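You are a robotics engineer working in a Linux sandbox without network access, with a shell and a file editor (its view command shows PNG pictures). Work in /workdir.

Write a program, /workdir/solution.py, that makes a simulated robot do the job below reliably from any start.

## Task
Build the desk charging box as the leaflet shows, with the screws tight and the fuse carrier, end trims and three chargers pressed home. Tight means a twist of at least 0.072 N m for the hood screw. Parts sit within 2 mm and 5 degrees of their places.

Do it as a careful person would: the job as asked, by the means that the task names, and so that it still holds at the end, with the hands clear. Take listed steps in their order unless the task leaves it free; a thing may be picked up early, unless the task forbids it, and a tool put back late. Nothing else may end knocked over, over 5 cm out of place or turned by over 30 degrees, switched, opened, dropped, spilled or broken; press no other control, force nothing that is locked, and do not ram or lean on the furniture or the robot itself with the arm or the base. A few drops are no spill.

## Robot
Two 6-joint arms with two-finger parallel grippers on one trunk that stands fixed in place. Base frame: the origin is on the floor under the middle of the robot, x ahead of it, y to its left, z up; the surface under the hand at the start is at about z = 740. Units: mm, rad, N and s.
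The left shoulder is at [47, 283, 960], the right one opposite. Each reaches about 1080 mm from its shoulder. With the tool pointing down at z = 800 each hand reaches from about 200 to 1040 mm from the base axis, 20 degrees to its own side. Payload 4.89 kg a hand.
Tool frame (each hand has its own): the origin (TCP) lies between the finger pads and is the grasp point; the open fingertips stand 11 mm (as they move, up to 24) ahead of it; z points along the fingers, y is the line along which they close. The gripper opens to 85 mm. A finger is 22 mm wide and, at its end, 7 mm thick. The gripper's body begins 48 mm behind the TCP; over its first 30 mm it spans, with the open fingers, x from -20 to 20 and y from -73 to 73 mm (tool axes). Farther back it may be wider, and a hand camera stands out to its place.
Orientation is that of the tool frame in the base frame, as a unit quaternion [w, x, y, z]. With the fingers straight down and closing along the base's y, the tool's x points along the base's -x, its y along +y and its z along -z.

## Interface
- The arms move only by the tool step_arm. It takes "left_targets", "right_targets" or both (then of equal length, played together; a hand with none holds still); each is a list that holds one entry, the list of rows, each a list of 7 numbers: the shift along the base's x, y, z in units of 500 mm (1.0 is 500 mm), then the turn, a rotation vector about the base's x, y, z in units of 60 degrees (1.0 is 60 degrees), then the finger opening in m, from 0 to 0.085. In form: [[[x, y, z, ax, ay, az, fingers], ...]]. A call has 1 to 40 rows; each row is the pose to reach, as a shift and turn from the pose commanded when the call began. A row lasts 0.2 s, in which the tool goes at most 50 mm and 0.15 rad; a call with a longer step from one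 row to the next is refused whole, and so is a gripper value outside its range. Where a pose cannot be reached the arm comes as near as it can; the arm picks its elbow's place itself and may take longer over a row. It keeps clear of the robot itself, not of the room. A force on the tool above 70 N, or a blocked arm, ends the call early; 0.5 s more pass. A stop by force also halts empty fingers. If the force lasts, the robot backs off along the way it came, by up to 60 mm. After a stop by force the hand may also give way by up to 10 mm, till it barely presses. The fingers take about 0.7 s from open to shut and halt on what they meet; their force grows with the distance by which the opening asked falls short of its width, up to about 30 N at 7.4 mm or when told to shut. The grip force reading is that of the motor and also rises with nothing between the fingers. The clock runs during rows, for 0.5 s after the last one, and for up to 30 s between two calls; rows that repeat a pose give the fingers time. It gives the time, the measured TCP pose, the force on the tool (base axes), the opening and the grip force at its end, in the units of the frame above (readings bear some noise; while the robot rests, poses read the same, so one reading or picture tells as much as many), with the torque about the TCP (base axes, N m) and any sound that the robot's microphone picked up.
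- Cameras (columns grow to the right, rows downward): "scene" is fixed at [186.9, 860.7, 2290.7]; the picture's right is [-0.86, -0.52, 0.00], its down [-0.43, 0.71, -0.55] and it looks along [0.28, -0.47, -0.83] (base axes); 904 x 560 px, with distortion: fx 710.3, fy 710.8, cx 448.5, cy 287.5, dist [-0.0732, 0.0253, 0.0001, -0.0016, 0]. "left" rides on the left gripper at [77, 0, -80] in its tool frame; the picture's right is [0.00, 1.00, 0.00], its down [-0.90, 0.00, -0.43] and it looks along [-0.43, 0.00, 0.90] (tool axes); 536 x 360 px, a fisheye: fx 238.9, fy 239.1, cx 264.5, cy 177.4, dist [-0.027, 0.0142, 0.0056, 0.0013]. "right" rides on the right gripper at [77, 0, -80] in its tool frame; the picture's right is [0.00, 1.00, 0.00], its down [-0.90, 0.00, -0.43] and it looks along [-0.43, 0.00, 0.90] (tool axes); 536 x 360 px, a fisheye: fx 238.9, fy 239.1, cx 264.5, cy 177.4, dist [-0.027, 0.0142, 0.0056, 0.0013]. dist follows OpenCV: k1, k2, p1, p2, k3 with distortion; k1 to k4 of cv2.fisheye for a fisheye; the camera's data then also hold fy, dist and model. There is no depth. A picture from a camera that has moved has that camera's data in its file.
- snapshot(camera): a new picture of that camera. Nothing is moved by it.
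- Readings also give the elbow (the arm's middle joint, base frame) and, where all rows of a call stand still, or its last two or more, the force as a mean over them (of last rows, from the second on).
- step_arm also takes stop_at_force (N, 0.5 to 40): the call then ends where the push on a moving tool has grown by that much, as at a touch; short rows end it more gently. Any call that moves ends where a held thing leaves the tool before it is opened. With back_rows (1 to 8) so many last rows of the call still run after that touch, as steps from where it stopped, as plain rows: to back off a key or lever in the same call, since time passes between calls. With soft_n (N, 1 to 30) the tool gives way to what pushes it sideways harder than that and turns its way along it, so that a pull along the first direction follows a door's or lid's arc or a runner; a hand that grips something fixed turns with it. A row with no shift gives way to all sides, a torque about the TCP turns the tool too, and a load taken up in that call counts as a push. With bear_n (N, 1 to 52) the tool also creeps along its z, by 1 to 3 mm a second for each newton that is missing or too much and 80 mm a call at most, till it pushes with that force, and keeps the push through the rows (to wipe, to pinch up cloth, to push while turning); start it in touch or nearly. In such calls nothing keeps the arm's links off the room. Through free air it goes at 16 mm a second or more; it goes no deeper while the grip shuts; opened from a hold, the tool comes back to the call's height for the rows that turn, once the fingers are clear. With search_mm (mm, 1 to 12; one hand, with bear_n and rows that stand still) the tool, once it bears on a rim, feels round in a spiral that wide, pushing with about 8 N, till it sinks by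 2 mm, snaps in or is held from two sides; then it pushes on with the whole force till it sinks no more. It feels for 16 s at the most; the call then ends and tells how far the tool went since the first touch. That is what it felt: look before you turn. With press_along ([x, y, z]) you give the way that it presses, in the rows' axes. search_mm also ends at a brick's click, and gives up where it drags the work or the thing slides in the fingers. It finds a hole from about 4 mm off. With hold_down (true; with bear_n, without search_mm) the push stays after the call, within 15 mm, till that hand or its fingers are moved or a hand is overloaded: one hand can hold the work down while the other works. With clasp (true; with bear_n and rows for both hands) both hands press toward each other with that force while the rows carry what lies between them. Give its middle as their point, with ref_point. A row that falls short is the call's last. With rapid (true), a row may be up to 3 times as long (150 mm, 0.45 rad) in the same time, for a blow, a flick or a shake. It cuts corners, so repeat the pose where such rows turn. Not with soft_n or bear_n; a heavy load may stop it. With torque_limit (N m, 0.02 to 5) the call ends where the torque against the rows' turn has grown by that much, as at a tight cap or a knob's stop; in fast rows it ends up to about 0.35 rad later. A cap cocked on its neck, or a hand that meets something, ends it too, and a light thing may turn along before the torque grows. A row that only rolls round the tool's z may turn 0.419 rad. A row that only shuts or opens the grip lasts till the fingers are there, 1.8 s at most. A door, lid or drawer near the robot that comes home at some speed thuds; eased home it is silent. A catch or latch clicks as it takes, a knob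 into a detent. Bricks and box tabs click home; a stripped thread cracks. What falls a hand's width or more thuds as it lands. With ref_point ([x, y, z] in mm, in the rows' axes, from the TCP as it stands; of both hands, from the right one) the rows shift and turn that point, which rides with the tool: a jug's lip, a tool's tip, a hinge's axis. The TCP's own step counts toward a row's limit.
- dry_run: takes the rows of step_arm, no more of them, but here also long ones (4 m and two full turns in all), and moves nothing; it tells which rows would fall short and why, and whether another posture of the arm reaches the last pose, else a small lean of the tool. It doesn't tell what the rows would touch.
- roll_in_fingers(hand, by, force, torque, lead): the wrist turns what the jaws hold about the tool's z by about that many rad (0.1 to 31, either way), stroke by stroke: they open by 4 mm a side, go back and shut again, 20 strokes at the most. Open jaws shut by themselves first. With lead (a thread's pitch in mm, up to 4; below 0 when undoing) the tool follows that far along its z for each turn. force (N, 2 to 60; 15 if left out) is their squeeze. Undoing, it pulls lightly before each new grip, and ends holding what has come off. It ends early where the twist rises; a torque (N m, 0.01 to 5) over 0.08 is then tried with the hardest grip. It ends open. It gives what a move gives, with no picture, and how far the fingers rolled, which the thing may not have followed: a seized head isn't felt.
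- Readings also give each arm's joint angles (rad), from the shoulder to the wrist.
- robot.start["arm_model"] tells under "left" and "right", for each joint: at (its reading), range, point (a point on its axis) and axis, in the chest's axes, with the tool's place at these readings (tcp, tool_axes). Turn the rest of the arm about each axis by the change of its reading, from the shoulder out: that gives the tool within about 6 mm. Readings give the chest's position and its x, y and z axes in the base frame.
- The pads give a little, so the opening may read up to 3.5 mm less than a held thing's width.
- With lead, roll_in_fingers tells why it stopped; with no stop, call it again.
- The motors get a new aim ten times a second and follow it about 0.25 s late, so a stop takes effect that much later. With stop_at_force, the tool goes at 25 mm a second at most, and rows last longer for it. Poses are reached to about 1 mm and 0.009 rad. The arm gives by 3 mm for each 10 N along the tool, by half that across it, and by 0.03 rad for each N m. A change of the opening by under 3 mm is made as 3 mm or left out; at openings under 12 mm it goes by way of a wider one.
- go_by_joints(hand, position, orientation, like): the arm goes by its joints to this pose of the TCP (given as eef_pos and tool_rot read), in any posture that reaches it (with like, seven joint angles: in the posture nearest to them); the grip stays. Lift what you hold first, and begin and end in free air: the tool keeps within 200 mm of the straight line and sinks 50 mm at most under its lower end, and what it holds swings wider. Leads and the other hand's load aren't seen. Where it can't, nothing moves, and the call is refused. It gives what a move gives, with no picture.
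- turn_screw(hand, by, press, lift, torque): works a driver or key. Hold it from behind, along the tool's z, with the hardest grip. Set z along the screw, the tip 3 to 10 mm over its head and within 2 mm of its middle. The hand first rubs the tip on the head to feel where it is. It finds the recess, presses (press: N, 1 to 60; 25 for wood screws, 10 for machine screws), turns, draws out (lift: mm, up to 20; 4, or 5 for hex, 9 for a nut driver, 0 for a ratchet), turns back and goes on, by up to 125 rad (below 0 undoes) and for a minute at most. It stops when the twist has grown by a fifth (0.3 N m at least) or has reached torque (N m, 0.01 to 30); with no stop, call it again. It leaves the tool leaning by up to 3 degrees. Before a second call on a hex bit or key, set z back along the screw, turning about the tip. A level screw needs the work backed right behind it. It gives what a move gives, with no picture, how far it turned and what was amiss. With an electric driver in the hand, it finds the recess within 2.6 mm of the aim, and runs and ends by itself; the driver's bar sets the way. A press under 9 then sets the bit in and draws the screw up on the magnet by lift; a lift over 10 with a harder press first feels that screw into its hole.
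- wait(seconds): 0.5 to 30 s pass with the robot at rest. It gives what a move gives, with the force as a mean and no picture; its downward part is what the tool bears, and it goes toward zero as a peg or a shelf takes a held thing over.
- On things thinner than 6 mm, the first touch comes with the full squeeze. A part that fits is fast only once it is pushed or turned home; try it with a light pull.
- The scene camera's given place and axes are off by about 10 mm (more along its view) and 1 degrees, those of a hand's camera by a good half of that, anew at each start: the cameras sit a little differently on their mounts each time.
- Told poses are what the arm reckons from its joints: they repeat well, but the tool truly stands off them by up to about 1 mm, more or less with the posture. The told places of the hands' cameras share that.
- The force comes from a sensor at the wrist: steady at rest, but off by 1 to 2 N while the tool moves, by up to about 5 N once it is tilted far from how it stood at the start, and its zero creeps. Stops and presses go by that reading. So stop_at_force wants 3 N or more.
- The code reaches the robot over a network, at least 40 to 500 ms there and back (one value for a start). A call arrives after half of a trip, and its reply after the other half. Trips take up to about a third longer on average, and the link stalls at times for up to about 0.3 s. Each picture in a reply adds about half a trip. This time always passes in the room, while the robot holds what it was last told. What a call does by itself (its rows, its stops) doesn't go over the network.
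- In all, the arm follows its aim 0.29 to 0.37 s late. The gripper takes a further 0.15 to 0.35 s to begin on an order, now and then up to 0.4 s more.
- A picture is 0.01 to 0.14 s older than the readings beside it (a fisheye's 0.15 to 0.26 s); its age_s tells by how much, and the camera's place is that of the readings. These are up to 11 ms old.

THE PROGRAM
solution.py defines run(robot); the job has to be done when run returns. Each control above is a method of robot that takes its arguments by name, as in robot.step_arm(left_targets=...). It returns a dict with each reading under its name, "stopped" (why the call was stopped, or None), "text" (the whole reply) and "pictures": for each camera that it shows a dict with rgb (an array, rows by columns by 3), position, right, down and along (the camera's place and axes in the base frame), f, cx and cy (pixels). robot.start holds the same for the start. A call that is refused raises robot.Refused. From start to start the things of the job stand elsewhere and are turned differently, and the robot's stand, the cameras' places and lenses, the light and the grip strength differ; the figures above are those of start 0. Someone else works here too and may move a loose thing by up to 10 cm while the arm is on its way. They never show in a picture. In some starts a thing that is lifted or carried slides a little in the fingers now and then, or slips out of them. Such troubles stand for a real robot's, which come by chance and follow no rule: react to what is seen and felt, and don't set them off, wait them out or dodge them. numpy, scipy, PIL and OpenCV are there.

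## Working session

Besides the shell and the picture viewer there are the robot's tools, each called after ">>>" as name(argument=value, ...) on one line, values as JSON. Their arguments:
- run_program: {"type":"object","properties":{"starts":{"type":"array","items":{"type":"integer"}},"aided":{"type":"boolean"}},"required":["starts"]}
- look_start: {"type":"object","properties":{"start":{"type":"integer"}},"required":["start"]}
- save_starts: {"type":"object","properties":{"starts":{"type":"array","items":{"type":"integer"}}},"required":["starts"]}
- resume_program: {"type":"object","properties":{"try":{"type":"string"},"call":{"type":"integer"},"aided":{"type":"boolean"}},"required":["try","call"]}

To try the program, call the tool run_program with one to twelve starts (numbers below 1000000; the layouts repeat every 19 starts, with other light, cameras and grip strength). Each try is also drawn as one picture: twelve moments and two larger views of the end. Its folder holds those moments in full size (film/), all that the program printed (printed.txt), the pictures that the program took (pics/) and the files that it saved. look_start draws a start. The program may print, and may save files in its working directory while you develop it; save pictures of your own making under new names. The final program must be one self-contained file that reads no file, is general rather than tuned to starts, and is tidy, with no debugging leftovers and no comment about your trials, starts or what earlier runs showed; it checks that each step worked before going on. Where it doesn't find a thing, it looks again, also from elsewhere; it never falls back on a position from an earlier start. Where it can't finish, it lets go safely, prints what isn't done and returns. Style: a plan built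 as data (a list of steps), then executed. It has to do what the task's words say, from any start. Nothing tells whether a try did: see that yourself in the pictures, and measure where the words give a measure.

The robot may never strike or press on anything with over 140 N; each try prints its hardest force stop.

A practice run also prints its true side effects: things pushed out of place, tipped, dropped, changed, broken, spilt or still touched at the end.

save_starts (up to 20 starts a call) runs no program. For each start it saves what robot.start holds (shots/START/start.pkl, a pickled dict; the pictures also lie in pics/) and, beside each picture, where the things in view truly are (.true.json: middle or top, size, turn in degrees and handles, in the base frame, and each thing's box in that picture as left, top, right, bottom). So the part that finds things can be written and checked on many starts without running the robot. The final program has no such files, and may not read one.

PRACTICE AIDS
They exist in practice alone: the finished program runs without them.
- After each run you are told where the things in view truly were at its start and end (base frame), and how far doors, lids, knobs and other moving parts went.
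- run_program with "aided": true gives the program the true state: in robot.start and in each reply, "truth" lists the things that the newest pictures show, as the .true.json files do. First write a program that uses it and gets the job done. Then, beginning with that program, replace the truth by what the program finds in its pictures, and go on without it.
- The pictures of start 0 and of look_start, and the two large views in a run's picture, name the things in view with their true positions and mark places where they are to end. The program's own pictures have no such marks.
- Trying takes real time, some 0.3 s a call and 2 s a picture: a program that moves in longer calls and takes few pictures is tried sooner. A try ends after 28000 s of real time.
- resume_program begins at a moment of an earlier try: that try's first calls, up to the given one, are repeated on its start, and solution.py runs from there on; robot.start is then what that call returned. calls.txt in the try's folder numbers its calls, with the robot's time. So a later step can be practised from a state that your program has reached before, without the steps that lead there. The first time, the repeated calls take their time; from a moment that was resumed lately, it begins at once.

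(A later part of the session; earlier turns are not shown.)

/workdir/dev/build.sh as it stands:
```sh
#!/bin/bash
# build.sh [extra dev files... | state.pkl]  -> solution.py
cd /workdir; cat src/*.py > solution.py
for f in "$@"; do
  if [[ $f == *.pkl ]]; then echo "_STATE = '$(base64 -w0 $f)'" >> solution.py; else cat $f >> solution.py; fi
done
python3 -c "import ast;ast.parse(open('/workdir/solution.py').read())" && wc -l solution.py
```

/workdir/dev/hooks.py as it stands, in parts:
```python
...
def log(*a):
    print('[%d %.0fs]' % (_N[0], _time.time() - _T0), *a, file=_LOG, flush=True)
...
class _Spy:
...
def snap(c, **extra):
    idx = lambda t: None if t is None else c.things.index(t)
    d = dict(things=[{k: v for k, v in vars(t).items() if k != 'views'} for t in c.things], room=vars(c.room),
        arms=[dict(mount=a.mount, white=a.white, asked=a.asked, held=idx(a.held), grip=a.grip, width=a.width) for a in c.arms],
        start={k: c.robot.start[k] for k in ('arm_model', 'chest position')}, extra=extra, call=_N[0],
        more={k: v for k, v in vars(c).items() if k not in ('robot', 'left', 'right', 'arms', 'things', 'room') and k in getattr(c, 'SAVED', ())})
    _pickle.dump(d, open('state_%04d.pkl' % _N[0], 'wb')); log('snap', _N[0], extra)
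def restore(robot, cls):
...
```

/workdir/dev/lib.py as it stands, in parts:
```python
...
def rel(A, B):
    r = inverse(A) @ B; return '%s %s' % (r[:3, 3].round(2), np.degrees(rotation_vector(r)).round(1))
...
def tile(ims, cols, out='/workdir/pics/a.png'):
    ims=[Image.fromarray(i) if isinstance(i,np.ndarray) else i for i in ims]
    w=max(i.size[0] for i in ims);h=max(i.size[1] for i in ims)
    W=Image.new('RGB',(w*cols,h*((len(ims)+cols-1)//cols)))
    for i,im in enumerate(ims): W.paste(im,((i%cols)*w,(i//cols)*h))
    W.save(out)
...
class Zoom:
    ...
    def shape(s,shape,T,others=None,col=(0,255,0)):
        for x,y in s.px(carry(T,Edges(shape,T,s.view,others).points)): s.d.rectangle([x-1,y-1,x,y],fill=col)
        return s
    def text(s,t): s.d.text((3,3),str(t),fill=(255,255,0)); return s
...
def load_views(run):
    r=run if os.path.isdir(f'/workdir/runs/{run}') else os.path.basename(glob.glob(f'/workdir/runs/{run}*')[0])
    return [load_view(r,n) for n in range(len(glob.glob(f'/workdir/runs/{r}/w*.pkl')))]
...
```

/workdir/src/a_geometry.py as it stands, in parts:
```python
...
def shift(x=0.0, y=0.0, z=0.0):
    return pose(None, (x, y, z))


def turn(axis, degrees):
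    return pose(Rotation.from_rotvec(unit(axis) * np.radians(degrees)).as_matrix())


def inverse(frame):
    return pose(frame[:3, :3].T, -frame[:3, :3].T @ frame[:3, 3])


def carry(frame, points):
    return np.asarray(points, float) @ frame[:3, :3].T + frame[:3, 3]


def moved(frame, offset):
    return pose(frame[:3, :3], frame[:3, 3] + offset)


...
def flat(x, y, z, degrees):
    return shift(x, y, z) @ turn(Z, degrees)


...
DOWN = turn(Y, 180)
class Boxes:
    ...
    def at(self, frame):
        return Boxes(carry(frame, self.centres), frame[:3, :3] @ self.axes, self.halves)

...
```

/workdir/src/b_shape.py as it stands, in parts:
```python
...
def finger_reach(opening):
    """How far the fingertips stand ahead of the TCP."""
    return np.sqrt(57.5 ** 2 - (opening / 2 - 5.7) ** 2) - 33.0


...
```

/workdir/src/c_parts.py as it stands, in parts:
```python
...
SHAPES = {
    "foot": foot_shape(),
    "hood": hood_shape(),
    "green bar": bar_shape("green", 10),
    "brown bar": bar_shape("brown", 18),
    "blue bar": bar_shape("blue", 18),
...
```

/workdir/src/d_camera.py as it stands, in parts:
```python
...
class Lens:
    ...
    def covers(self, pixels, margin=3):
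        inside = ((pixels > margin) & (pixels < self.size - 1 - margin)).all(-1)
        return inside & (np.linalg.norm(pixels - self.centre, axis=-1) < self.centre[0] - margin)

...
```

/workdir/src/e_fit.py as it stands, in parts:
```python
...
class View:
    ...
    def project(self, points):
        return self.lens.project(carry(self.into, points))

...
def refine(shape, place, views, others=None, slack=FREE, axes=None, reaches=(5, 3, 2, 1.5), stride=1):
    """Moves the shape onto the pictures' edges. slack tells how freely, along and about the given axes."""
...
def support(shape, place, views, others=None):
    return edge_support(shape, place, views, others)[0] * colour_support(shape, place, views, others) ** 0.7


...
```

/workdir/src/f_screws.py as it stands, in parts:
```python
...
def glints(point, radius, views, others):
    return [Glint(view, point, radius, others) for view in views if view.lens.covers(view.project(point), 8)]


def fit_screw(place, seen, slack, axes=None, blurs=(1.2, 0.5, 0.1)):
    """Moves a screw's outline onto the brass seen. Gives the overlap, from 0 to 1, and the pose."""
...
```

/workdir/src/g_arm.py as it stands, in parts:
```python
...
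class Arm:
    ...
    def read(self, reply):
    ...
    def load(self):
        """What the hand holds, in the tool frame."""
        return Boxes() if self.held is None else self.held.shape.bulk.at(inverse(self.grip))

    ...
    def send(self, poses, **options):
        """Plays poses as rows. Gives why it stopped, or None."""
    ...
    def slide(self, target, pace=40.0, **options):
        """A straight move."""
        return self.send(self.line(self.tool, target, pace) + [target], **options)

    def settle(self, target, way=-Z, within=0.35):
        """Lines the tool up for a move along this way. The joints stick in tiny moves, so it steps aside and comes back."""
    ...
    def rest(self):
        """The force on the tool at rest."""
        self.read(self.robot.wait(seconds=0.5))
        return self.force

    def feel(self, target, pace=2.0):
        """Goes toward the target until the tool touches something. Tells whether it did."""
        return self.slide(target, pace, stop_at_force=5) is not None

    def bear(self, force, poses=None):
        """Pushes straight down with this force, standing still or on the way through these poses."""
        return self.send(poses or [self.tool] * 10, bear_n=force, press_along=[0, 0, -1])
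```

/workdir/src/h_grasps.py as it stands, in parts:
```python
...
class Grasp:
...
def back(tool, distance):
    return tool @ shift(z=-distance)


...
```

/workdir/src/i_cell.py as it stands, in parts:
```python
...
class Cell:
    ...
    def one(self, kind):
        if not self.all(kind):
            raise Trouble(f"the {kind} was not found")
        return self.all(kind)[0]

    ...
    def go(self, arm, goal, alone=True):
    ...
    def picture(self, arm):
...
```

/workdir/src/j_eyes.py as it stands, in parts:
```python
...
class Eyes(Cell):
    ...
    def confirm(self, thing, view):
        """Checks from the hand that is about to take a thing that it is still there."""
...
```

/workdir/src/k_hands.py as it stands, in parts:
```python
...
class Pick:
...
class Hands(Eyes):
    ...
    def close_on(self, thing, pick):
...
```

>>> resume_program(try="023_start0", call=711, aided=true)

```text
start 0: the program ran to its end; ended at 1300 s after 37 calls; force stops 0; side effects: driver block power is still touched; picture: runs/024_start0/film.png
truly, at the start (base frame, mm): charging box foot middle [672.0, 4.0, 762.0], turned -94.0 degrees; green busbar middle [797.0, -15.0, 767.0], turned -90.0 degrees; brown busbar middle [833.0, -15.0, 771.0], turned -90.0 degrees; blue busbar middle [869.0, -15.0, 771.0], turned -90.0 degrees; fuse block middle [685.0, 438.0, 761.0], turned -110.0 degrees; switch module middle [744.0, 365.0, 774.0], turned -91.0 degrees; socket module middle [676.0, 358.0, 772.0], turned -128.0 degrees; socket module middle [924.0, 361.0, 772.0], turned -175.0 degrees; socket module middle [918.0, 203.0, 768.0], turned -79.0 degrees; usb module middle [769.0, 297.0, 772.0], turned 105.0 degrees; window hood middle [933.0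, -15.0, 775.0], turned -90.0 degrees; fuse carrier middle [797.0, 226.0, 756.0], turned -87.0 degrees; hood screw middle [651.0, -459.0, 743.0], turned 125.0 degrees; end trim middle [746.0, -302.0, 758.0], turned 0.0 degrees; end trim middle [746.0, -397.0, 758.0], turned 0.0 degrees; cube charger middle [826.0, -295.0, 778.0], turned -90.0 degrees
truly, at the end (base frame, mm): charging box foot middle [671.0, 2.0, 762.0], turned -95.0 degrees; fuse block middle [681.0, 121.0, 761.0], turned 85.0 degrees; switch module middle [677.0, 72.0, 770.0], turned -95.0 degrees; socket module middle [673.0, 21.0, 768.0], turned -95.0 degrees; socket module middle [669.0, -32.0, 768.0], turned -95.0 degrees; socket module middle [665.0, -83.0, 768.0], turned -95.0 degrees; usb module middle [660.0, -135.0, 768.0], turned 85.0 degrees; window hood middle [671.0, -7.0, 771.0], turned -95.0 degrees; fuse carrier middle [681.0, 121.0, 776.0], turned 85.0 degrees; end trim middle [746.0, -302.0, 758.0], turned 0.0 degrees; end trim middle [746.0, -397.0, 758.0], turned 0.0 degrees; cube charger middle [826.0, -295.0, 778.0], turned -90.0 degrees; cube charger middle [826.0, -363.0, 778.0], turned -90.0 degrees; cube charger middle [825.0, -431.0, 778.0], turned -90.0 degrees; electric cross screwdriver middle [645.0, -173.0, 952.0], turned -90.0 degrees; way bar (green end pushed in: it drives in; red: o middle [640.0, -173.0, 901.0], slid to 5.0 (shut -5.0, open 5.0)
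truly, parts that move: way bar (green end pushed in: it drives in; red: o slides from -5 (shut) to 5 (open) mm: 5 at the start, 5 to 5 on the way, 5 at the end
[-101.0, 344.0, 1346.1]
right_eef_pos: [674.9, -175.6, 985.8]
right_tool_rot: [-0.002, 0.697, 0.717, 0.002]
right_wrist_force: [-0.1, -0.7, -6.1]
right_wrist_torque: [0.12, -0.04, 0.15]
right_gripper_width: 42.0
right_grasp_force: 29.4
right_joint angles: [0.173, 0.422, 0.0, 1.459, 1.881, 1.566, 1.716]
right_elbow: [229.9, -383.0, 1348.1]
chest position: [0.0, -0.0, 960.1]
chest axes: [[1.0, 0.0, -0.0001], [0.0, 1.0, 0.0], [0.0001, 0.0, 1.0]]
heard: click
turned: 0.0
stopped: the twist has grown
```

```bash
cd /workdir; cut -c1-330 runs/024_start0/log.txt | tail -45; python3 - <<'EOF'
import pickle,numpy as np
A=pickle.load(open(f'/workdir/shots/all0.pkl','rb')); print(type(A), list(A)[:30] if isinstance(A,dict) else [t['name'] for t in A])
EOF
```

```text
[719 305s]     step_arm 5 {'stop_at_force': 5} r [933.2, -309.6, 944.0] F[-0.3, -0.7, 0.3] M[0.1, -0.04, 0.05] w64.0 g0.0 t 1221.0  
[720 307s]     step_arm 3  r [933.3, -309.6, 944.2] F[-0.3, -0.4, 0.3] M[0.08, -0.02, 0.04] w42.4 g29.9 t 1223.5  
[721 308s]     picture 1 right
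[722 309s]     step_arm 4  r [933.5, -309.6, 958.6] F[0.0, -0.3, -3.4] M[0.05, 0.0, 0.02] w42.4 g30.1 t 1225.1  
[723 310s]     step_arm 5  r [933.6, -309.8, 973.9] F[-0.2, -0.4, -3.5] M[0.1, -0.03, 0.02] w42.4 g29.7 t 1226.9  
[724 311s]     step_arm 5  r [932.0, -309.4, 989.5] F[-0.3, -0.4, -3.2] M[0.08, -0.05, 0.01] w42.4 g29.7 t 1228.6  
[725 312s]     step_arm 4  r [929.2, -309.6, 1004.4] F[0.1, 0.1, -3.5] M[-0.02, 0.03, 0.03] w42.4 g29.5 t 1230.2  
[726 313s]     step_arm 6  r [925.6, -309.4, 1023.8] F[-0.1, -0.1, -3.3] M[0.02, -0.01, 0.01] w42.4 g29.8 t 1232.1  
[727 314s]     step_arm 8  r [865.2, -309.3, 1043.8] F[0.2, -1.0, -2.9] M[0.14, 0.04, 0.03] w42.4 g29.4 t 1234.5  
[728 316s]     step_arm 7  r [674.8, -175.5, 1018.6] F[0.4, -0.6, -2.9] M[0.11, 0.05, 0.04] w42.4 g29.4 t 1236.6  
[729 317s]     picture 2 right
[729 317s] snap 729 {}
[730 318s]     step_arm 5  r [675.1, -175.4, 1000.8] F[-0.2, -0.4, -2.5] M[0.07, -0.01, 0.04] w42.4 g29.2 t 1238.5  
[731 319s]     picture 3 right
[732 344s]     turn_screw  {'hand': 'right', 'by': 125, 'press': 12, 'lift': 4} r [674.9, -175.6, 985.8] F[-0.1, -0.7, -6.1] M[0.12, -0.04, 0.15] w42.0 g29.4 t 1264.3 STOP the twist has grown heard: click | turned: 0.0 | stopped: the twist has grown
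[733 347s]     step_arm 6 {'stop_at_force': 6} r [674.9, -175.6, 985.9] F[-0.5, 0.0, -7.3] M[0.01, 0.08, 0.12] w42.0 g29.0 t 1265.6 STOP stopped in row 4 (right hand): the force on the tool changed by as much as was asked; the commanded pose now lies on the row's line, as far along as the tool got stopped in row 4 (right hand): 
[734 348s]     picture 4 right
[734 348s] [([643.0, -174.0, 788.0], 0)]
[734 348s] snap 734 {}
[735 350s]     step_arm 10  r [644.2, -174.0, 1014.3] F[0.3, -0.9, -3.8] M[0.15, 0.05, 0.04] w42.0 g28.9 t 1268.4  
[735 350s]     settle [-0.9 -1.  16. ]
[736 351s]     step_arm 5  r [645.8, -171.1, 998.6] F[-0.3, -0.3, -2.9] M[0.06, -0.03, 0.04] w42.0 g29.4 t 1270.2  
[736 351s]     settle [0.7 1.9 0.3]
[737 352s]     step_arm 4  r [644.3, -174.5, 998.2] F[0.1, -0.2, -3.1] M[0.04, 0.02, 0.02] w42.0 g29.8 t 1271.7  
[737 352s]     settle [-0.8 -1.5 -0.1]
[738 354s]     step_arm 4  r [646.9, -172.9, 998.2] F[-0.1, 0.3, -2.8] M[-0.04, -0.01, 0.03] w42.0 g29.6 t 1273.2  
[739 354s]     picture 5 right
[740 356s]     step_arm 16 {'stop_at_force': 5} r [645.9, -173.2, 993.7] F[-0.8, -0.9, -2.3] M[0.04, -0.04, 0.02] w42.0 g29.0 t 1275.5 STOP stopped in row 8 (right hand): the force on the tool changed by as much as was asked; the commanded pose now lies on the row's line, as far along as the tool got stopped in row 8 (right hand
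[740 356s] touch [-0.19  0.76 -8.37] [ 0.4 -0.1  0. ]
[741 362s]     step_arm 15 {'bear_n': 14, 'press_along': [0, 0, -1]} r [645.2, -170.8, 989.9] F[-1.4, 0.1, 8.2] M[0.5, 0.13, 0.02] w42.0 g29.7 t 1279.3  
[741 362s] bear [ 2.21  0.06 -4.57] [ 0.6  0.5 -0.2] [-1.4  0.1  8.2]
[742 367s]     step_arm 15 {'bear_n': 14, 'press_along': [0, 0, -1]} r [645.7, -171.1, 988.8] F[-0.9, 0.5, 11.1] M[0.38, 0.15, 0.03] w42.0 g29.7 t 1283.0  
[742 367s] bear [ 1.91  0.56 -3.47] [-0.1  0.2  0. ] [-0.9  0.5 11.1]
[743 371s]     step_arm 15 {'bear_n': 14, 'press_along': [0, 0, -1]} r [645.9, -171.3, 988.8] F[-0.7, 0.6, 11.6] M[0.23, 0.14, 0.03] w42.0 g29.6 t 1286.8  
[743 371s] bear [ 1.71  0.76 -3.47] [-0.1  0.2  0. ] [-0.7  0.6 11.6]
[744 376s]     step_arm 15 {'bear_n': 14, 'press_along': [0, 0, -1]} r [645.7, -170.9, 988.9] F[-0.7, 0.5, 11.5] M[0.24, 0.11, 0.03] w42.0 g29.7 t 1290.5  
[744 376s] bear [ 2.11  0.56 -3.57] [-0.2  0.2  0. ] [-0.7  0.5 11.5]
[745 381s]     step_arm 15 {'bear_n': 14, 'press_along': [0, 0, -1]} r [646.0, -171.2, 988.9] F[-1.0, 0.7, 11.2] M[0.26, 0.1, 0.03] w42.0 g29.3 t 1294.3  
[745 381s] bear [ 1.81  0.86 -3.57] [-0.1  0.2  0. ] [-1.   0.7 11.2]
[746 387s]     step_arm 15 {'bear_n': 14, 'press_along': [0, 0, -1]} r [645.8, -171.4, 988.9] F[-1.1, 0.6, 11.6] M[0.31, 0.18, 0.02] w42.0 g30.5 t 1298.0  
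[746 387s] bear [ 1.61  0.66 -3.57] [-0.1  0.2  0. ] [-1.1  0.6 11.6]
[747 389s]     step_arm 6 {'stop_at_force': 6} r [645.1, -171.9, 996.7] F[0.4, -0.6, -4.1] M[0.1, 0.06, 0.03] w42.0 g29.1 t 1300.0  
[748 389s]     picture 6 right
[748 389s] []
[748 389s] snap 748 {}
<class 'list'> ['charging box foot', 'green busbar', 'brown busbar', 'blue busbar', 'fuse block', 'switch module', 'socket module', 'socket module', 'socket module', 'usb module', 'window hood', 'fuse carrier', 'hood screw', 'end trim', 'end trim', 'cube charger', 'hood screw', 'hood screw', 'hood screw']
```

```bash
cd /workdir/dev; cat > t2.py <<'EOF'
from lib import *
V=load_views('024')
ims=[]
for n in (2,3,4,5,6):
    v=V[n]; P=carry(v.tool,(0,0,199.5))
    ims.append(Zoom(v,P,35,420,gain=1.3).text(n).im)
    print(n,[(t['name'],t['centre']) for t in v.d['truth'] if 'screw' in t['name']])
ims.append(Image.fromarray(V[3].picture['rgb']).resize((420,282)))
tile(ims,3)
EOF
python3 t2.py; ls ../runs/024_start0 ../runs/024_start0/pics | head -40
```

```text
2 [('electric cross screwdriver', [675.0, -176.0, 973.0])]
3 [('electric cross screwdriver', [675.0, -176.0, 955.0])]
4 [('hood screw', [643.0, -174.0, 788.0]), ('electric cross screwdriver', [675.0, -176.0, 941.0])]
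5 [('electric cross screwdriver', [647.0, -173.0, 953.0])]
6 [('electric cross screwdriver', [645.0, -173.0, 952.0])]
../runs/024_start0:
calls.txt
film
film.png
log.txt
pics
printed.txt
solution.py
state_0729.pkl
state_0734.pkl
state_0748.pkl
w000.pkl
w001.pkl
w002.pkl
w003.pkl
w004.pkl
w005.pkl
w006.pkl

../runs/024_start0/pics:
781_right.json
781_right.png
784_right.json
784_right.png
791_right.json
791_right.png
799_right.json
799_right.png
801_right.json
801_right.png
805_right.json
805_right.png
810_right.json
810_right.png
819_right.json
819_right.png
```

View /workdir/pics/a.png

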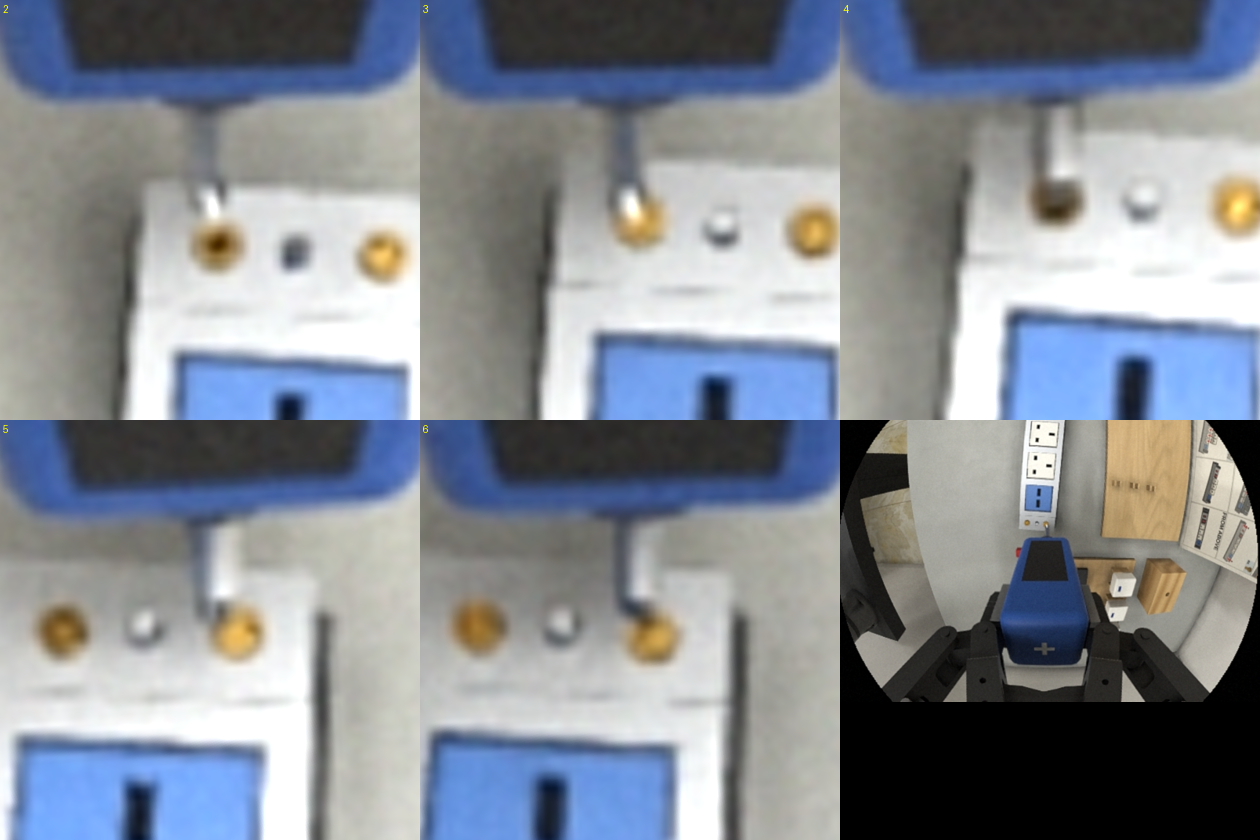

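```bash
cd /workdir/dev; cat > t2.py <<'EOF'
from lib import *
V=load_views('024')
ims=[]; S=SHAPES['driver']
for n in (1,2,3,4,5,6):
    v=V[n]; P=carry(v.tool,(0,0,199.5)); T0=v.d['held'][0][1]
    T0=v.tool@inverse(shift(0, 0, 227 - 45 + finger_reach(44)) @ turn(Z, -90) @ DOWN)
    T=refine(S,T0,[v],None,(4,2,4,.03,.1,.03),v.tool,reaches=(6,5,3,2,1.5,1.5))
    print(n,support(S,T,[v]),rel(T0,T),'tip in tool',carry(inverse(v.tool)@T,(0,0,5.5)),'tip',carry(T,(0,0,5.5)))
    if n in (2,4,5):
        ims.append(Zoom(v,P,35,420,gain=1.3).shape(S,T).text(n).im)
        ims.append(Zoom(v,carry(v.tool,(21,0,15)),50,420,gain=1.6,gamma=.7).shape(S,T).text(n).im)
    for x,y in ((178,15),(178,-15)):
        foot=[t[1] for t in v.d['things'] if t[0]=='foot'][0]
        if n>1:
            sc,pl=fit_screw(foot@shift(x,y,40),glints(carry(foot,(x,y,52)),9,[v],None),(3,3,.01,.001,.001,.001)); print('    screw',sc,pl[:3,3], carry(foot,(x,y,40)))
tile(ims[::2]+ims[1::2],3)
EOF
python3 t2.py
```

```text
1 0.7595941089990567 [0.72 0.77 0.57] [ 0.3 -0.3  0.7] tip in tool [  0.74   0.7  198.07] tip [ 932.88 -310.18  746.13]
2 0.8242088721138566 [0.63 0.64 0.6 ] [ 0.3 -0.2  0.7] tip in tool [  0.61   0.61 198.04] tip [ 675.23 -174.99  820.55]
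    screw 0.7376449339611315 [ 673.14 -175.65  779.84] [ 675.07 -175.51  779.84]
    screw 0.7798706564188393 [ 643.22 -173.42  779.83] [ 645.14 -173.41  779.83]
3 0.7908392492201509 [0.71 0.66 0.57] [ 0.3 -0.3  0.7] tip in tool [  0.63   0.68 198.07] tip [ 675.68 -174.87  802.73]
    screw 0.6307283004670746 [ 673.09 -175.03  779.84] [ 675.07 -175.51  779.84]
    screw 0.81504044956354 [ 643.43 -173.52  779.83] [ 645.14 -173.41  779.83]
4 0.8376029728227128 [-1.08 -0.84  0.71] [-0.1  0.3  0.5] tip in tool [ -0.82  -1.05 197.93] tip [ 673.17 -175.35  787.97]
    screw 0.3136915863009847 [ 673.83 -173.93  779.84] [ 675.07 -175.51  779.84]
    screw 0.8395875464469996 [ 643.35 -173.43  779.83] [ 645.14 -173.41  779.83]
5 0.8298986815811278 [-1.13 -0.81  0.66] [-0.1  0.3  0.4] tip in tool [ -0.8   -1.1  197.98] tip [ 644.48 -173.44  800.23]
    screw 0.8095349529390069 [ 669.86 -174.74  779.84] [ 675.07 -175.51  779.84]
    screw 0.7903635400477169 [ 640.39 -173.31  779.83] [ 645.14 -173.41  779.83]
6 0.8208798173469745 [-1.55 -1.89  0.73] [-0.4  0.5  0.6] tip in tool [ -1.85  -1.5  197.91] tip [ 643.37 -174.45  798.8 ]
    screw 0.8490480626836858 [ 670.49 -174.64  779.84] [ 675.07 -175.51  779.84]
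    screw 0.8029736388685141 [ 641.01 -172.08  779.83] [ 645.14 -173.41  779.83]
```

```bash
cd /workdir; python3 - <<'EOF'
import pickle,numpy as np
for s in range(19):
    A=pickle.load(open(f'/workdir/shots/all{s}.pkl','rb'))
    g=[t for t in A if t['name']=='green busbar'][0]['centre']; f=[t for t in A if 'foot' in t['name']][0]
    d=np.array(g[:2])+(136,-295)
    print(s,g[:2],d,round(np.hypot(d[0]-60,d[1]+420)),'foot',f['centre'][:2],f['yaw'])
EOF
grep -h "screwdriver" runs/006_start*/printed.txt | head -3; cd dev; python3 - <<'EOF'
from lib import *
for s in (1,2,3,5,6,8,10,11,12,13,15,17):
    D={}
    for f in sorted(glob.glob(f'/workdir/runs/006_start{s}/v*.pkl')):
        for t in pickle.load(open(f,'rb'))['truth'] or []:
            if 'screwdriver' in t['name'] or 'way bar' in t['name']: D[t['name'][:8]]={k:v for k,v in t.items() if k not in('name','box','boxes','size')}
    print(s,D)
EOF
```

```text
0 [797.0, -15.0] [ 933. -310.] 880 foot [672.0, 4.0] -94.0
1 [697.0, -15.0] [ 833. -310.] 781 foot [600.0, -14.0] -92.0
2 [747.0, 35.0] [ 883. -260.] 838 foot [562.0, 67.0] 109.0
3 [747.0, -65.0] [ 883. -360.] 825 foot [537.0, -34.0] 105.0
4 [787.0, -72.0] [ 923. -367.] 865 foot [597.0, -97.0] -116.0
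5 [697.0, 85.0] [ 833. -210.] 801 foot [526.0, 99.0] 73.0
6 [697.0, -15.0] [ 833. -310.] 781 foot [557.0, -35.0] -85.0
7 [747.0, -65.0] [ 883. -360.] 825 foot [551.0, -59.0] 84.0
8 [697.0, 85.0] [ 833. -210.] 801 foot [520.0, 78.0] -62.0
9 [747.0, -65.0] [ 883. -360.] 825 foot [623.0, -61.0] -90.0
10 [847.0, 85.0] [ 983. -210.] 947 foot [668.0, 98.0] 125.0
11 [697.0, -65.0] [ 833. -360.] 775 foot [541.0, -56.0] 118.0
12 [697.0, -15.0] [ 833. -310.] 781 foot [556.0, -13.0] 76.0
13 [797.0, -65.0] [ 933. -360.] 875 foot [590.0, -44.0] 99.0
14 [747.0, 35.0] [ 883. -260.] 838 foot [659.0, 15.0] -89.0
15 [747.0, -115.0] [ 883. -410.] 823 foot [549.0, -78.0] -45.0
16 [791.0, 76.0] [ 927. -219.] 890 foot [627.0, 120.0] -110.0
17 [797.0, 35.0] [ 933. -260.] 888 foot [678.0, 42.0] -75.0
18 [793.0, -5.0] [ 929. -300.] 877 foot [591.0, -36.0] -95.0
1 {}
2 {}
3 {}
5 {}
6 {}
8 {}
10 {}
11 {}
12 {}
13 {}
15 {}
17 {}
```

```bash
cd /workdir; cat > dev/e3.py <<'EOF'


def tr(robot, key): return [(t['centre'], t.get('tilt')) for t in robot.truth if key in t['name']]
def run(robot):
    robot = _Spy(robot); c = restore(robot, Fitter); c.front = 400; arm = c.right
    try:
        d = c.one('driver'); d.place = flat(933, -310, 740, -1)
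        grip = shift(0, 0, 200.7) @ turn(Y, -20) @ shift(z=finger_reach(42) - 18.75 + 4) @ DOWN
        arm.asked = 60
        T = d.place @ grip
        c.go(arm, back(T, 65)); v = c.picture(arm)
        c.confirm(d, v)
        c.close_on(d, Pick(arm, Grasp(grip, 42.4, 0), 5, 0))
        def inhand():
            v = c.picture(arm); T0 = v.tool @ inverse(arm.grip)
            T = refine(d.shape, T0, [v], None, (4, 2, 4, .03, .1, .03), v.tool, reaches=(6, 5, 3, 2, 1.5, 1.5))
            log('inhand', support(d.shape, T, [v]), rel(T0, T)); arm.grip = inverse(T) @ v.tool
            return v
        inhand()
        arm.slide(moved(arm.tool, 80 * Z), pace=6); inhand()
        foot = c.one('foot')
        def over(p, z): return flat(*p[:2], 740 + z - 5.5, 0) @ arm.grip
        def head(p):
            v = inhand(); oth = d.shape.boxes.at(v.tool @ inverse(arm.grip))
            sc, pl = fit_screw(shift(*p[:2], 780), glints(np.r_[p[:2], 792], 10, [v], oth), (3, 3, .01, .001, .001, .001)); log('head', sc, pl[:3, 3])
            return pl[:3, 3]
        def release():
            log('before', arm.rest(), arm.text[-300:].replace('\n', ' '))
            arm.send([arm.tool] * 6, soft_n=1); log('soft', arm.rest())
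            T = arm.tool
            for h in (2, 4, 6, 8, 12):
                arm.slide(moved(T, h * Z), pace=1); log('lift', h, arm.tool[2, 3] - T[2, 3], arm.force)
        p = carry(foot.place, (178, 15, 0))
        c.go(arm, over(p, 85)); p = head(p); snap(c)
        arm.slide(over(p, 62), pace=5); arm.settle(over(p, 62)); inhand()
        o = arm.read(robot.turn_screw(hand='right', by=125, press=12, lift=4)); print(o['text'][-200:])
        inhand(); release(); inhand(); log(tr(robot, 'hood screw')); snap(c)
        p = carry(foot.place, (178, -15, 0))
        arm.slide(over(p, 85), pace=5); p = head(p); arm.slide(over(p, 60), pace=5); arm.settle(over(p, 60)); inhand()
        arm.feel(over(p, 45), pace=1); log('touch', rel(over(p, 47), arm.tool))
        for k in range(4):
            arm.bear(14, [arm.tool] * 15); log('bear', (arm.tool - over(p, 47))[:3, 3], arm.force)
        inhand(); release(); arm.slide(moved(arm.tool, 25 * Z)); inhand(); log(tr(robot, 'hood screw'))
    except Exception:
        log(_tb.format_exc()); print(_tb.format_exc()[-600:])
    snap(c)
EOF
dev/build.sh dev/hooks.py dev/e3.py runs/023_start0/state_0711.pkl
```

```text
1983 solution.py
```

>>> resume_program(try="023_start0", call=711, aided=true)

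```text
start 0: the program ran to its end; ended at 1301 s after 44 calls; force stops 0; side effects: driver block power is still touched; picture: runs/025_start0/film.png
truly, at the start (base frame, mm): charging box foot middle [672.0, 4.0, 762.0], turned -94.0 degrees; green busbar middle [797.0, -15.0, 767.0], turned -90.0 degrees; brown busbar middle [833.0, -15.0, 771.0], turned -90.0 degrees; blue busbar middle [869.0, -15.0, 771.0], turned -90.0 degrees; fuse block middle [685.0, 438.0, 761.0], turned -110.0 degrees; switch module middle [744.0, 365.0, 774.0], turned -91.0 degrees; socket module middle [676.0, 358.0, 772.0], turned -128.0 degrees; socket module middle [924.0, 361.0, 772.0], turned -175.0 degrees; socket module middle [918.0, 203.0, 768.0], turned -79.0 degrees; usb module middle [769.0, 297.0, 772.0], turned 105.0 degrees; window hood middle [933.0, -15.0, 775.0], turned -90.0 degrees; fuse carrier middle [797.0, 226.0, 756.0], turned -87.0 degrees; hood screw middle [651.0, -459.0, 743.0], turned 125.0 degrees; end trim middle [746.0, -302.0, 758.0], turned 0.0 degrees; end trim middle [746.0, -397.0, 758.0], turned 0.0 degrees; cube charger middle [826.0, -295.0, 778.0], turned -90.0 degrees
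truly, at the end (base frame, mm): charging box foot middle [672.0, 3.0, 762.0], turned -94.0 degrees; switch module middle [678.0, 72.0, 770.0], turned -94.0 degrees; socket module middle [674.0, 21.0, 768.0], turned -94.0 degrees; socket module middle [670.0, -32.0, 768.0], turned -94.0 degrees; socket module middle [666.0, -83.0, 768.0], turned -94.0 degrees; usb module middle [662.0, -135.0, 768.0], turned 86.0 degrees; window hood middle [672.0, -7.0, 771.0], turned -94.0 degrees; fuse carrier middle [681.0, 121.0, 776.0], turned 85.0 degrees; hood screw middle [643.0, -174.0, 783.0], turned 41.0 degrees; hood screw middle [699.0, 161.0, 788.0], turned 109.0 degrees; hood screw middle [665.0, 164.0, 790.0], turned -74.0 degrees; end trim middle [746.0, -302.0, 758.0], turned 0.0 degrees; end trim middle [746.0, -397.0, 758.0], turned 0.0 degrees; cube charger middle [826.0, -295.0, 778.0], turned -90.0 degrees; cube charger middle [826.0, -363.0, 778.0], turned -90.0 degrees; cube charger middle [825.0, -431.0, 778.0], turned -90.0 degrees
truly, parts that move: way bar (green end pushed in: it drives in; red: o slides from -5 (shut) to 5 (open) mm: 5 at the start, 5 to 5 on the way, 5 at the end; electric cross screwdriver shaft turns from 0 (shut) to 360 (open) degrees: 0 at the start, 0 to 0 on the way, 0 at the end
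, 0.192]
right_elbow: [159.1, -390.1, 1372.1]
chest position: [0.0, -0.0, 960.1]
chest axes: [[1.0, 0.0, -0.0001], [0.0, 1.0, 0.0], [0.0001, 0.0, 1.0]]
turned: 0.0
stopped: the bit has left its recess
```

```bash
cd /workdir; grep -v "picture" runs/025_start0/log.txt | cut -c1-260 | tail -75
```

```text
[712 3s]     step_arm 20  r [908.3, -309.6, 1008.9] F[-0.1, -0.3, -0.3] M[0.02, -0.01, 0.03] w60.1 g0.1 t 1212.2  
[713 4s]     step_arm 1  r [908.3, -309.5, 1008.8] F[-0.6, 0.4, -0.3] M[-0.06, -0.08, 0.0] w60.1 g0.0 t 1213.2  
[714 5s]   confirm 0.80 [ 0.   -0.11 -0.19] [-0.  -0.   1.4]
[715 5s]     step_arm 2  r [912.2, -309.6, 996.5] F[-0.3, -0.2, 0.3] M[0.02, -0.02, 0.04] w60.1 g0.0 t 1214.6  
[715 5s]     settle [-0.3  0.5  0.3]
[716 7s]     step_arm 12 {'stop_at_force': 5} r [930.1, -310.3, 947.7] F[-0.4, 0.1, 0.5] M[-0.02, -0.01, 0.02] w60.1 g0.0 t 1217.8  
[717 8s]     step_arm 3  r [930.1, -310.3, 947.7] F[-0.4, 0.0, 0.3] M[-0.01, -0.04, 0.02] w42.0 g29.9 t 1219.7  
[718 9s] inhand 0.640877589828589 [-0.09  0.21  0.38] [ 0.1 -0.1 -0.1]
[719 12s]     step_arm 15  r [930.7, -310.1, 1027.3] F[0.4, 0.0, -3.6] M[-0.01, 0.05, 0.01] w42.0 g30.1 t 1223.5  
[720 12s] inhand 0.6669454211172989 [-0.53 -0.02  0.02] [-0.   0.1 -0.2]
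[721 14s]     step_arm 9  r [672.2, -175.7, 1027.0] F[0.5, 0.2, -2.9] M[-0.01, 0.12, 0.02] w42.0 g29.6 t 1226.2  
[722 15s] inhand 0.7346122529754401 [0.51 0.   0.  ] [ 0.  -0.1  0. ]
[722 15s] head 0.8316332186009817 [ 673.67 -176.11  780.  ]
[722 15s] snap 722 {}
[723 17s]     step_arm 6  r [671.4, -175.9, 1003.7] F[-0.1, -0.3, -2.9] M[0.04, 0.02, 0.04] w42.0 g29.6 t 1228.3  
[723 17s]     settle [ 0.2  0.1 -0.3]
[724 17s] inhand 0.7301449157419979 [ 0.04 -0.    0.01] [-0. -0.  0.]
[725 43s]     turn_screw  {'hand': 'right', 'by': 125, 'press': 12, 'lift': 4} r [649.0, -177.7, 986.2] F[0.2, -0.1, -3.2] M[0.02, 0.09, 0.03] w42.0 g30.1 t 1252.6 STOP the bit has left its recess turned: 0.0 | stopped: the bit has left its recess
[726 44s] inhand 0.7458015859268089 [ 0.18  0.01 -0.03] [ 0. -0. -0.]
[727 45s]     wait  {'seconds': 0.5} l [400.6, 419.9, 1089.9] F[0.6, -0.5, -0.6] M[0.05, 0.11, 0.01] w12.0 g0.0 r [649.0, -177.7, 986.2] F[0.1, -0.3, -3.1] M[0.04, 0.09, 0.05] w42.0 g29.8 t 1253.8  
[727 45s] before [ 0.1 -0.3 -3.1] ] right_wrist_torque: [0.04, 0.09, 0.05] right_gripper_width: 42.0 right_grasp_force: 29.8 right_joint angles: [0.23, 0.246, 0.0, 1.943, 2.704, 1.703, 0.192] right_elbow: [159.1, -390.1, 1372.1] chest position: [0.0, -0.0, 960
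[728 47s]     step_arm 6 {'soft_n': 1} r [649.0, -177.7, 986.2] F[0.1, -0.6, -3.1] M[0.07, 0.07, 0.06] w42.0 g29.8 t 1255.7  
[729 48s]     wait  {'seconds': 0.5} l [400.6, 419.9, 1089.9] F[0.5, -0.4, -0.6] M[0.04, 0.09, 0.01] w12.0 g0.0 r [649.0, -177.7, 986.2] F[0.1, -0.5, -3.2] M[0.07, 0.07, 0.05] w42.0 g29.8 t 1256.8  
[729 48s] soft [ 0.1 -0.5 -3.2]
[730 49s]     step_arm 4  r [648.4, -177.4, 988.0] F[0.6, -0.6, -3.4] M[0.07, 0.12, 0.05] w42.0 g30.0 t 1258.3  
[730 49s] lift 2 1.7999999999999545 [ 0.6 -0.6 -3.4]
[731 50s]     step_arm 4  r [648.8, -177.5, 989.9] F[0.3, -0.3, -3.6] M[0.03, 0.08, 0.04] w42.0 g29.9 t 1259.9  
[731 50s] lift 4 3.699999999999932 [ 0.3 -0.3 -3.6]
[732 51s]     step_arm 4  r [649.2, -177.4, 992.0] F[-0.3, -0.6, -3.5] M[0.07, 0.01, 0.06] w42.0 g29.3 t 1261.4  
[732 51s] lift 6 5.7999999999999545 [-0.3 -0.6 -3.5]
[733 53s]     step_arm 4  r [648.9, -177.8, 994.6] F[0.3, -0.3, -4.1] M[0.03, 0.02, 0.04] w42.0 g29.6 t 1263.0  
[733 53s] lift 8 8.399999999999977 [ 0.3 -0.3 -4.1]
[734 54s]     step_arm 5  r [649.5, -178.1, 998.6] F[0.2, -0.3, -4.1] M[0.02, 0.02, 0.04] w42.0 g29.9 t 1264.7  
[734 54s] lift 12 12.399999999999977 [ 0.2 -0.3 -4.1]
[735 55s] inhand 0.7634808109835435 [ 0.09 -0.16 -0.06] [-0.  -0.  -0.2]
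[735 55s] [([644.0, -174.0, 788.0], 0), ([699.0, 161.0, 788.0], 0), ([665.0, 164.0, 790.0], 68), ([674.0, -176.0, 788.0], 0)]
[735 55s] snap 735 {}
[736 56s]     step_arm 7  r [641.8, -173.9, 1026.8] F[0.2, -0.4, -3.2] M[0.07, 0.03, 0.05] w42.0 g29.7 t 1267.0  
[737 57s] inhand 0.7140899980578845 [-0.24  0.15  0.1 ] [0.  0.1 0.1]
[737 57s] head 0.8497918534631091 [ 643.99 -174.15  780.  ]
[738 59s]     step_arm 6  r [641.2, -174.2, 1002.3] F[0.2, -0.7, -2.9] M[0.08, 0.06, 0.06] w42.0 g29.3 t 1269.0  
[738 59s]     settle [-0.3 -0.1  0.3]
[739 59s] inhand 0.718291498688857 [-0.54  0.11 -0.06] [0.  0.2 0.1]
[740 62s]     step_arm 17 {'stop_at_force': 5} r [640.8, -174.0, 995.7] F[-0.2, -0.4, -2.1] M[0.1, -0.02, 0.06] w42.0 g29.7 t 1272.0 STOP stopped in row 11 (right hand): the force on the tool changed by as much as was asked; the commanded pose now lies on the 
[740 62s] touch [-1.73  0.08 -6.46] [-0.1  0.1 -0.1]
[741 68s]     step_arm 15 {'bear_n': 14, 'press_along': [0, 0, -1]} r [641.2, -174.0, 992.0] F[-1.4, 0.4, 8.7] M[-0.02, 0.29, 0.03] w42.0 g29.9 t 1275.7  
[741 68s] bear [-0.2   0.09  2.96] [-1.4  0.4  8.7]
[742 74s]     step_arm 15 {'bear_n': 14, 'press_along': [0, 0, -1]} r [642.1, -173.5, 989.7] F[0.2, -0.6, 10.3] M[0.02, 0.1, 0.43] w42.0 g29.9 t 1279.5  heard: click
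[742 74s] bear [0.7  0.59 0.66] [ 0.2 -0.6 10.3]
[743 79s]     step_arm 15 {'bear_n': 14, 'press_along': [0, 0, -1]} r [642.1, -173.6, 989.7] F[0.4, -0.7, 10.4] M[0.05, 0.15, 0.29] w42.0 g30.0 t 1283.2  
[743 79s] bear [0.7  0.49 0.66] [ 0.4 -0.7 10.4]
[744 84s]     step_arm 15 {'bear_n': 14, 'press_along': [0, 0, -1]} r [642.1, -173.6, 989.7] F[0.3, -0.6, 10.7] M[0.04, 0.16, 0.26] w42.0 g30.3 t 1287.0  
[744 84s] bear [0.7  0.49 0.66] [ 0.3 -0.6 10.7]
[745 85s] inhand 0.7258186816561243 [-1.4  -0.25  0.06] [-0.1  0.4  0.1]
[746 86s]     wait  {'seconds': 0.5} l [400.3, 420.0, 1090.0] F[0.4, -0.3, -0.9] M[0.03, 0.07, 0.01] w12.0 g0.1 r [642.1, -173.6, 989.7] F[0.3, -0.6, 10.6] M[0.06, 0.13, 0.26] w42.0 g29.5 t 1288.1  
[746 86s] before [ 0.3 -0.6 10.6] rist_torque: [0.06, 0.13, 0.26] right_gripper_width: 42.0 right_grasp_force: 29.5 right_joint angles: [0.213, 0.243, 0.0, 1.834, 2.423, 1.641, 0.187] right_elbow: [157.9, -391.1, 1373.1] chest position: [-0.3, -0.0, 960.1] che
[747 89s]     step_arm 6 {'soft_n': 1} r [642.1, -173.6, 989.7] F[0.3, -0.6, 10.4] M[0.06, 0.13, 0.25] w42.0 g29.9 t 1290.1  
[748 90s]     wait  {'seconds': 0.5} l [400.3, 420.0, 1090.0] F[0.4, -0.3, -1.0] M[0.04, 0.07, 0.02] w12.0 g0.1 r [642.1, -173.6, 989.7] F[0.5, -0.7, 10.4] M[0.07, 0.14, 0.25] w42.0 g30.0 t 1291.1  
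[748 90s] soft [ 0.5 -0.7 10.4]
[749 92s]     step_arm 4  r [641.6, -173.9, 989.7] F[0.5, -0.5, 8.3] M[0.11, -0.01, 0.25] w42.0 g29.9 t 1292.7  
[749 92s] lift 2 0.0 [ 0.5 -0.5  8.3]
[750 95s]     step_arm 6  r [642.3, -173.4, 989.8] F[1.2, 0.0, 0.5] M[0.13, -0.06, 0.27] w42.0 g29.8 t 1294.6  
[750 95s] lift 4 0.09999999999990905 [1.2 0.  0.5]
[751 98s]     step_arm 7  r [642.0, -173.9, 992.1] F[-0.8, 0.7, -11.3] M[0.31, -0.01, 0.17] w42.0 g29.4 t 1296.8  
[751 98s] lift 6 2.3999999999999773 [ -0.8   0.7 -11.3]
[752 101s]     step_arm 7  r [642.0, -173.5, 1000.8] F[0.1, -0.3, -3.3] M[0.04, 0.04, 0.05] w42.0 g29.9 t 1298.9  
[752 101s] lift 8 11.099999999999909 [ 0.1 -0.3 -3.3]
[753 102s]     step_arm 2  r [642.4, -172.1, 1001.9] F[0.5, -0.5, -3.7] M[0.07, 0.07, 0.04] w42.0 g30.3 t 1300.1  
[753 102s] lift 12 12.199999999999932 [ 0.5 -0.5 -3.7]
[754 103s]     step_arm 2  r [642.2, -171.4, 1026.4] F[0.5, -0.5, -4.1] M[0.06, 0.03, 0.05] w42.0 g29.8 t 1301.3  
[755 103s] inhand 0.7187208681101569 [0.39 0.11 0.  ] [ 0.  -0.1  0.1]
[755 103s] [([643.0, -174.0, 783.0], 0), ([699.0, 161.0, 788.0], 0), ([665.0, 164.0, 790.0], 68)]
[755 103s] snap 755 {}
```

```bash
cd /workdir/dev; cat > t2.py <<'EOF'
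from lib import *
ims=[]
for r in ('023','024','025'):
    V=load_views(r)
    for v in V[-8:] if r=='023' else V:
        s=[(t['centre'],t['tilt']) for t in v.d['truth'] or [] if 'hood screw' in t['name'] and t['centre'][1]>100]
        P=np.array([684,162,790.])
        print(r,v.n,v.d['call'],v.d['hand'],v.tool[:3,3].round(),s)
        if v.lens.covers(v.project(P),5) and len(ims)<16 and (r!='023' or v.n>=V[-3].n): ims.append(Zoom(v,P,40,300,gain=1.2).text((r,v.n)).im)
tile(ims,4)
EOF
python3 t2.py; grep -v picture ../runs/023_start0/log.txt | tail -22 | cut -c1-220
```

```text
023 30 683 right [693. 161. 851.] [([699.0, 161.0, 788.0], 0)]
023 31 685 right [ 723. -371.  801.] [([699.0, 161.0, 788.0], 0)]
023 32 688 right [ 675. -325.  810.] [([699.0, 161.0, 788.0], 0)]
023 33 691 right [ 700. -356.  821.] [([699.0, 161.0, 788.0], 0)]
023 34 696 right [ 692. -351.  823.] [([699.0, 161.0, 788.0], 0)]
023 35 698 right [665. 165. 837.] [([699.0, 161.0, 788.0], 0), ([669.0, 165.0, 809.0], 14)]
023 36 703 right [667. 163. 830.] [([699.0, 161.0, 788.0], 0), ([669.0, 163.0, 802.0], 11)]
023 37 711 right [673. 162. 856.] [([697.0, 161.0, 788.0], 0), ([667.0, 164.0, 788.0], 0)]
024 0 714 right [ 903. -310. 1004.] []
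024 1 721 right [ 933. -310.  944.] []
024 2 729 right [ 675. -176. 1019.] []
024 3 731 right [ 675. -175. 1001.] []
024 4 734 right [ 675. -176.  986.] []
024 5 739 right [ 647. -173.  998.] []
024 6 748 right [ 645. -172.  997.] []
025 0 714 right [ 908. -310. 1009.] []
025 1 718 right [ 930. -310.  948.] []
025 2 720 right [ 931. -310. 1027.] []
025 3 722 right [ 672. -176. 1027.] [([699.0, 161.0, 788.0], 0), ([665.0, 164.0, 790.0], 68)]
025 4 724 right [ 671. -176. 1004.] [([699.0, 161.0, 788.0], 0), ([665.0, 164.0, 790.0], 68)]
025 5 726 right [ 649. -178.  986.] [([699.0, 161.0, 788.0], 0), ([665.0, 164.0, 790.0], 68)]
025 6 735 right [ 650. -178.  999.] [([699.0, 161.0, 788.0], 0), ([665.0, 164.0, 790.0], 68)]
025 7 737 right [ 642. -174. 1027.] [([699.0, 161.0, 788.0], 0), ([665.0, 164.0, 790.0], 68)]
025 8 739 right [ 641. -174. 1002.] [([699.0, 161.0, 788.0], 0), ([665.0, 164.0, 790.0], 68)]
025 9 745 right [ 642. -174.  990.] [([699.0, 161.0, 788.0], 0), ([665.0, 164.0, 790.0], 68)]
025 10 755 right [ 642. -171. 1026.] [([699.0, 161.0, 788.0], 0), ([665.0, 164.0, 790.0], 68)]
[699 476s]     step_arm 3  r [659.7, 163.2, 828.6] F[-0.9, -0.1, 0.6] M[0.04, -0.13, 0.03] w8.8 g30.1 t 1187.1  
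[700 478s]     step_arm 10 {'stop_at_force': 5} r [659.1, 163.7, 823.2] F[-0.3, 0.2, 0.7] M[0.02, -0.06, 0.04] w8.8 g29.5 t 1189.9 STOP stopped in row 10 (right hand): the force on the tool changed by as much as was aske
[700 478s]   probe [ 0.1 -0.1 -0.6]
[701 479s]     step_arm 3  r [658.9, 163.9, 827.8] F[-0.2, -0.1, -0.3] M[0.04, -0.01, 0.02] w8.8 g29.6 t 1191.2  
[702 480s]     step_arm 3  r [667.1, 162.9, 829.9] F[-0.8, -0.1, 0.1] M[0.01, -0.11, 0.02] w8.8 g29.8 t 1192.6  
[703 481s]   in hand 0.85 [-0.26 -0.06 -0.05] [ 0.1 -2.7  0. ]
[703 481s]   hole None
[703 481s]     settle [-1.3 -0.4  4.6]
[704 482s]     step_arm 4  r [667.8, 163.4, 825.7] F[-0.2, 0.2, 0.9] M[-0.01, -0.03, 0.04] w8.8 g29.8 t 1194.2  
[704 482s]     settle [-0.6  0.1  0.4]
[705 483s]     step_arm 4  r [668.5, 163.9, 825.3] F[0.1, -0.4, 0.1] M[0.07, 0.01, 0.03] w8.8 g29.6 t 1195.8  
[705 483s]     settle [ 0.1  0.6 -0. ]
[706 484s]     step_arm 4  r [668.1, 163.1, 825.6] F[-0.6, -0.3, 0.2] M[0.05, -0.11, 0.02] w8.8 g29.7 t 1197.3  
[707 487s]     step_arm 15 {'stop_at_force': 5} r [668.7, 163.3, 819.8] F[-0.8, -0.7, 1.2] M[0.14, -0.08, 0.03] w8.8 g29.9 t 1200.2 STOP stopped in row 11 (right hand): the force on the tool changed by as much as was ask
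[707 487s]   touch [ 0.3  0.  -3.5]
[708 492s]     step_arm 16 {'bear_n': 5, 'press_along': [0, 0, -1]} r [668.1, 163.5, 815.9] F[0.7, 1.3, 2.0] M[0.16, 0.03, 0.02] w8.8 g30.4 t 1204.1  
[708 492s]   wiggled [-0.3  0.2 -7.4] [0.7 1.3 2. ]
[709 493s]     step_arm 3  r [668.2, 163.4, 816.0] F[0.0, -0.6, 0.5] M[0.1, 0.0, 0.02] w14.8 g0.0 t 1205.9  
[710 494s]     step_arm 3  r [673.1, 162.1, 856.0] F[-0.9, -0.6, -0.9] M[0.09, -0.11, 0.04] w14.8 g0.1 t 1207.2  
[711 495s] DONE [([644.0, -173.0, 788.0], 0), ([697.0, 161.0, 788.0], 0), ([667.0, 164.0, 788.0], 0), ([674.0, -176.0, 788.0], 0)]
[711 495s] snap 711 {}
[711 495s] snap 711 {}
```

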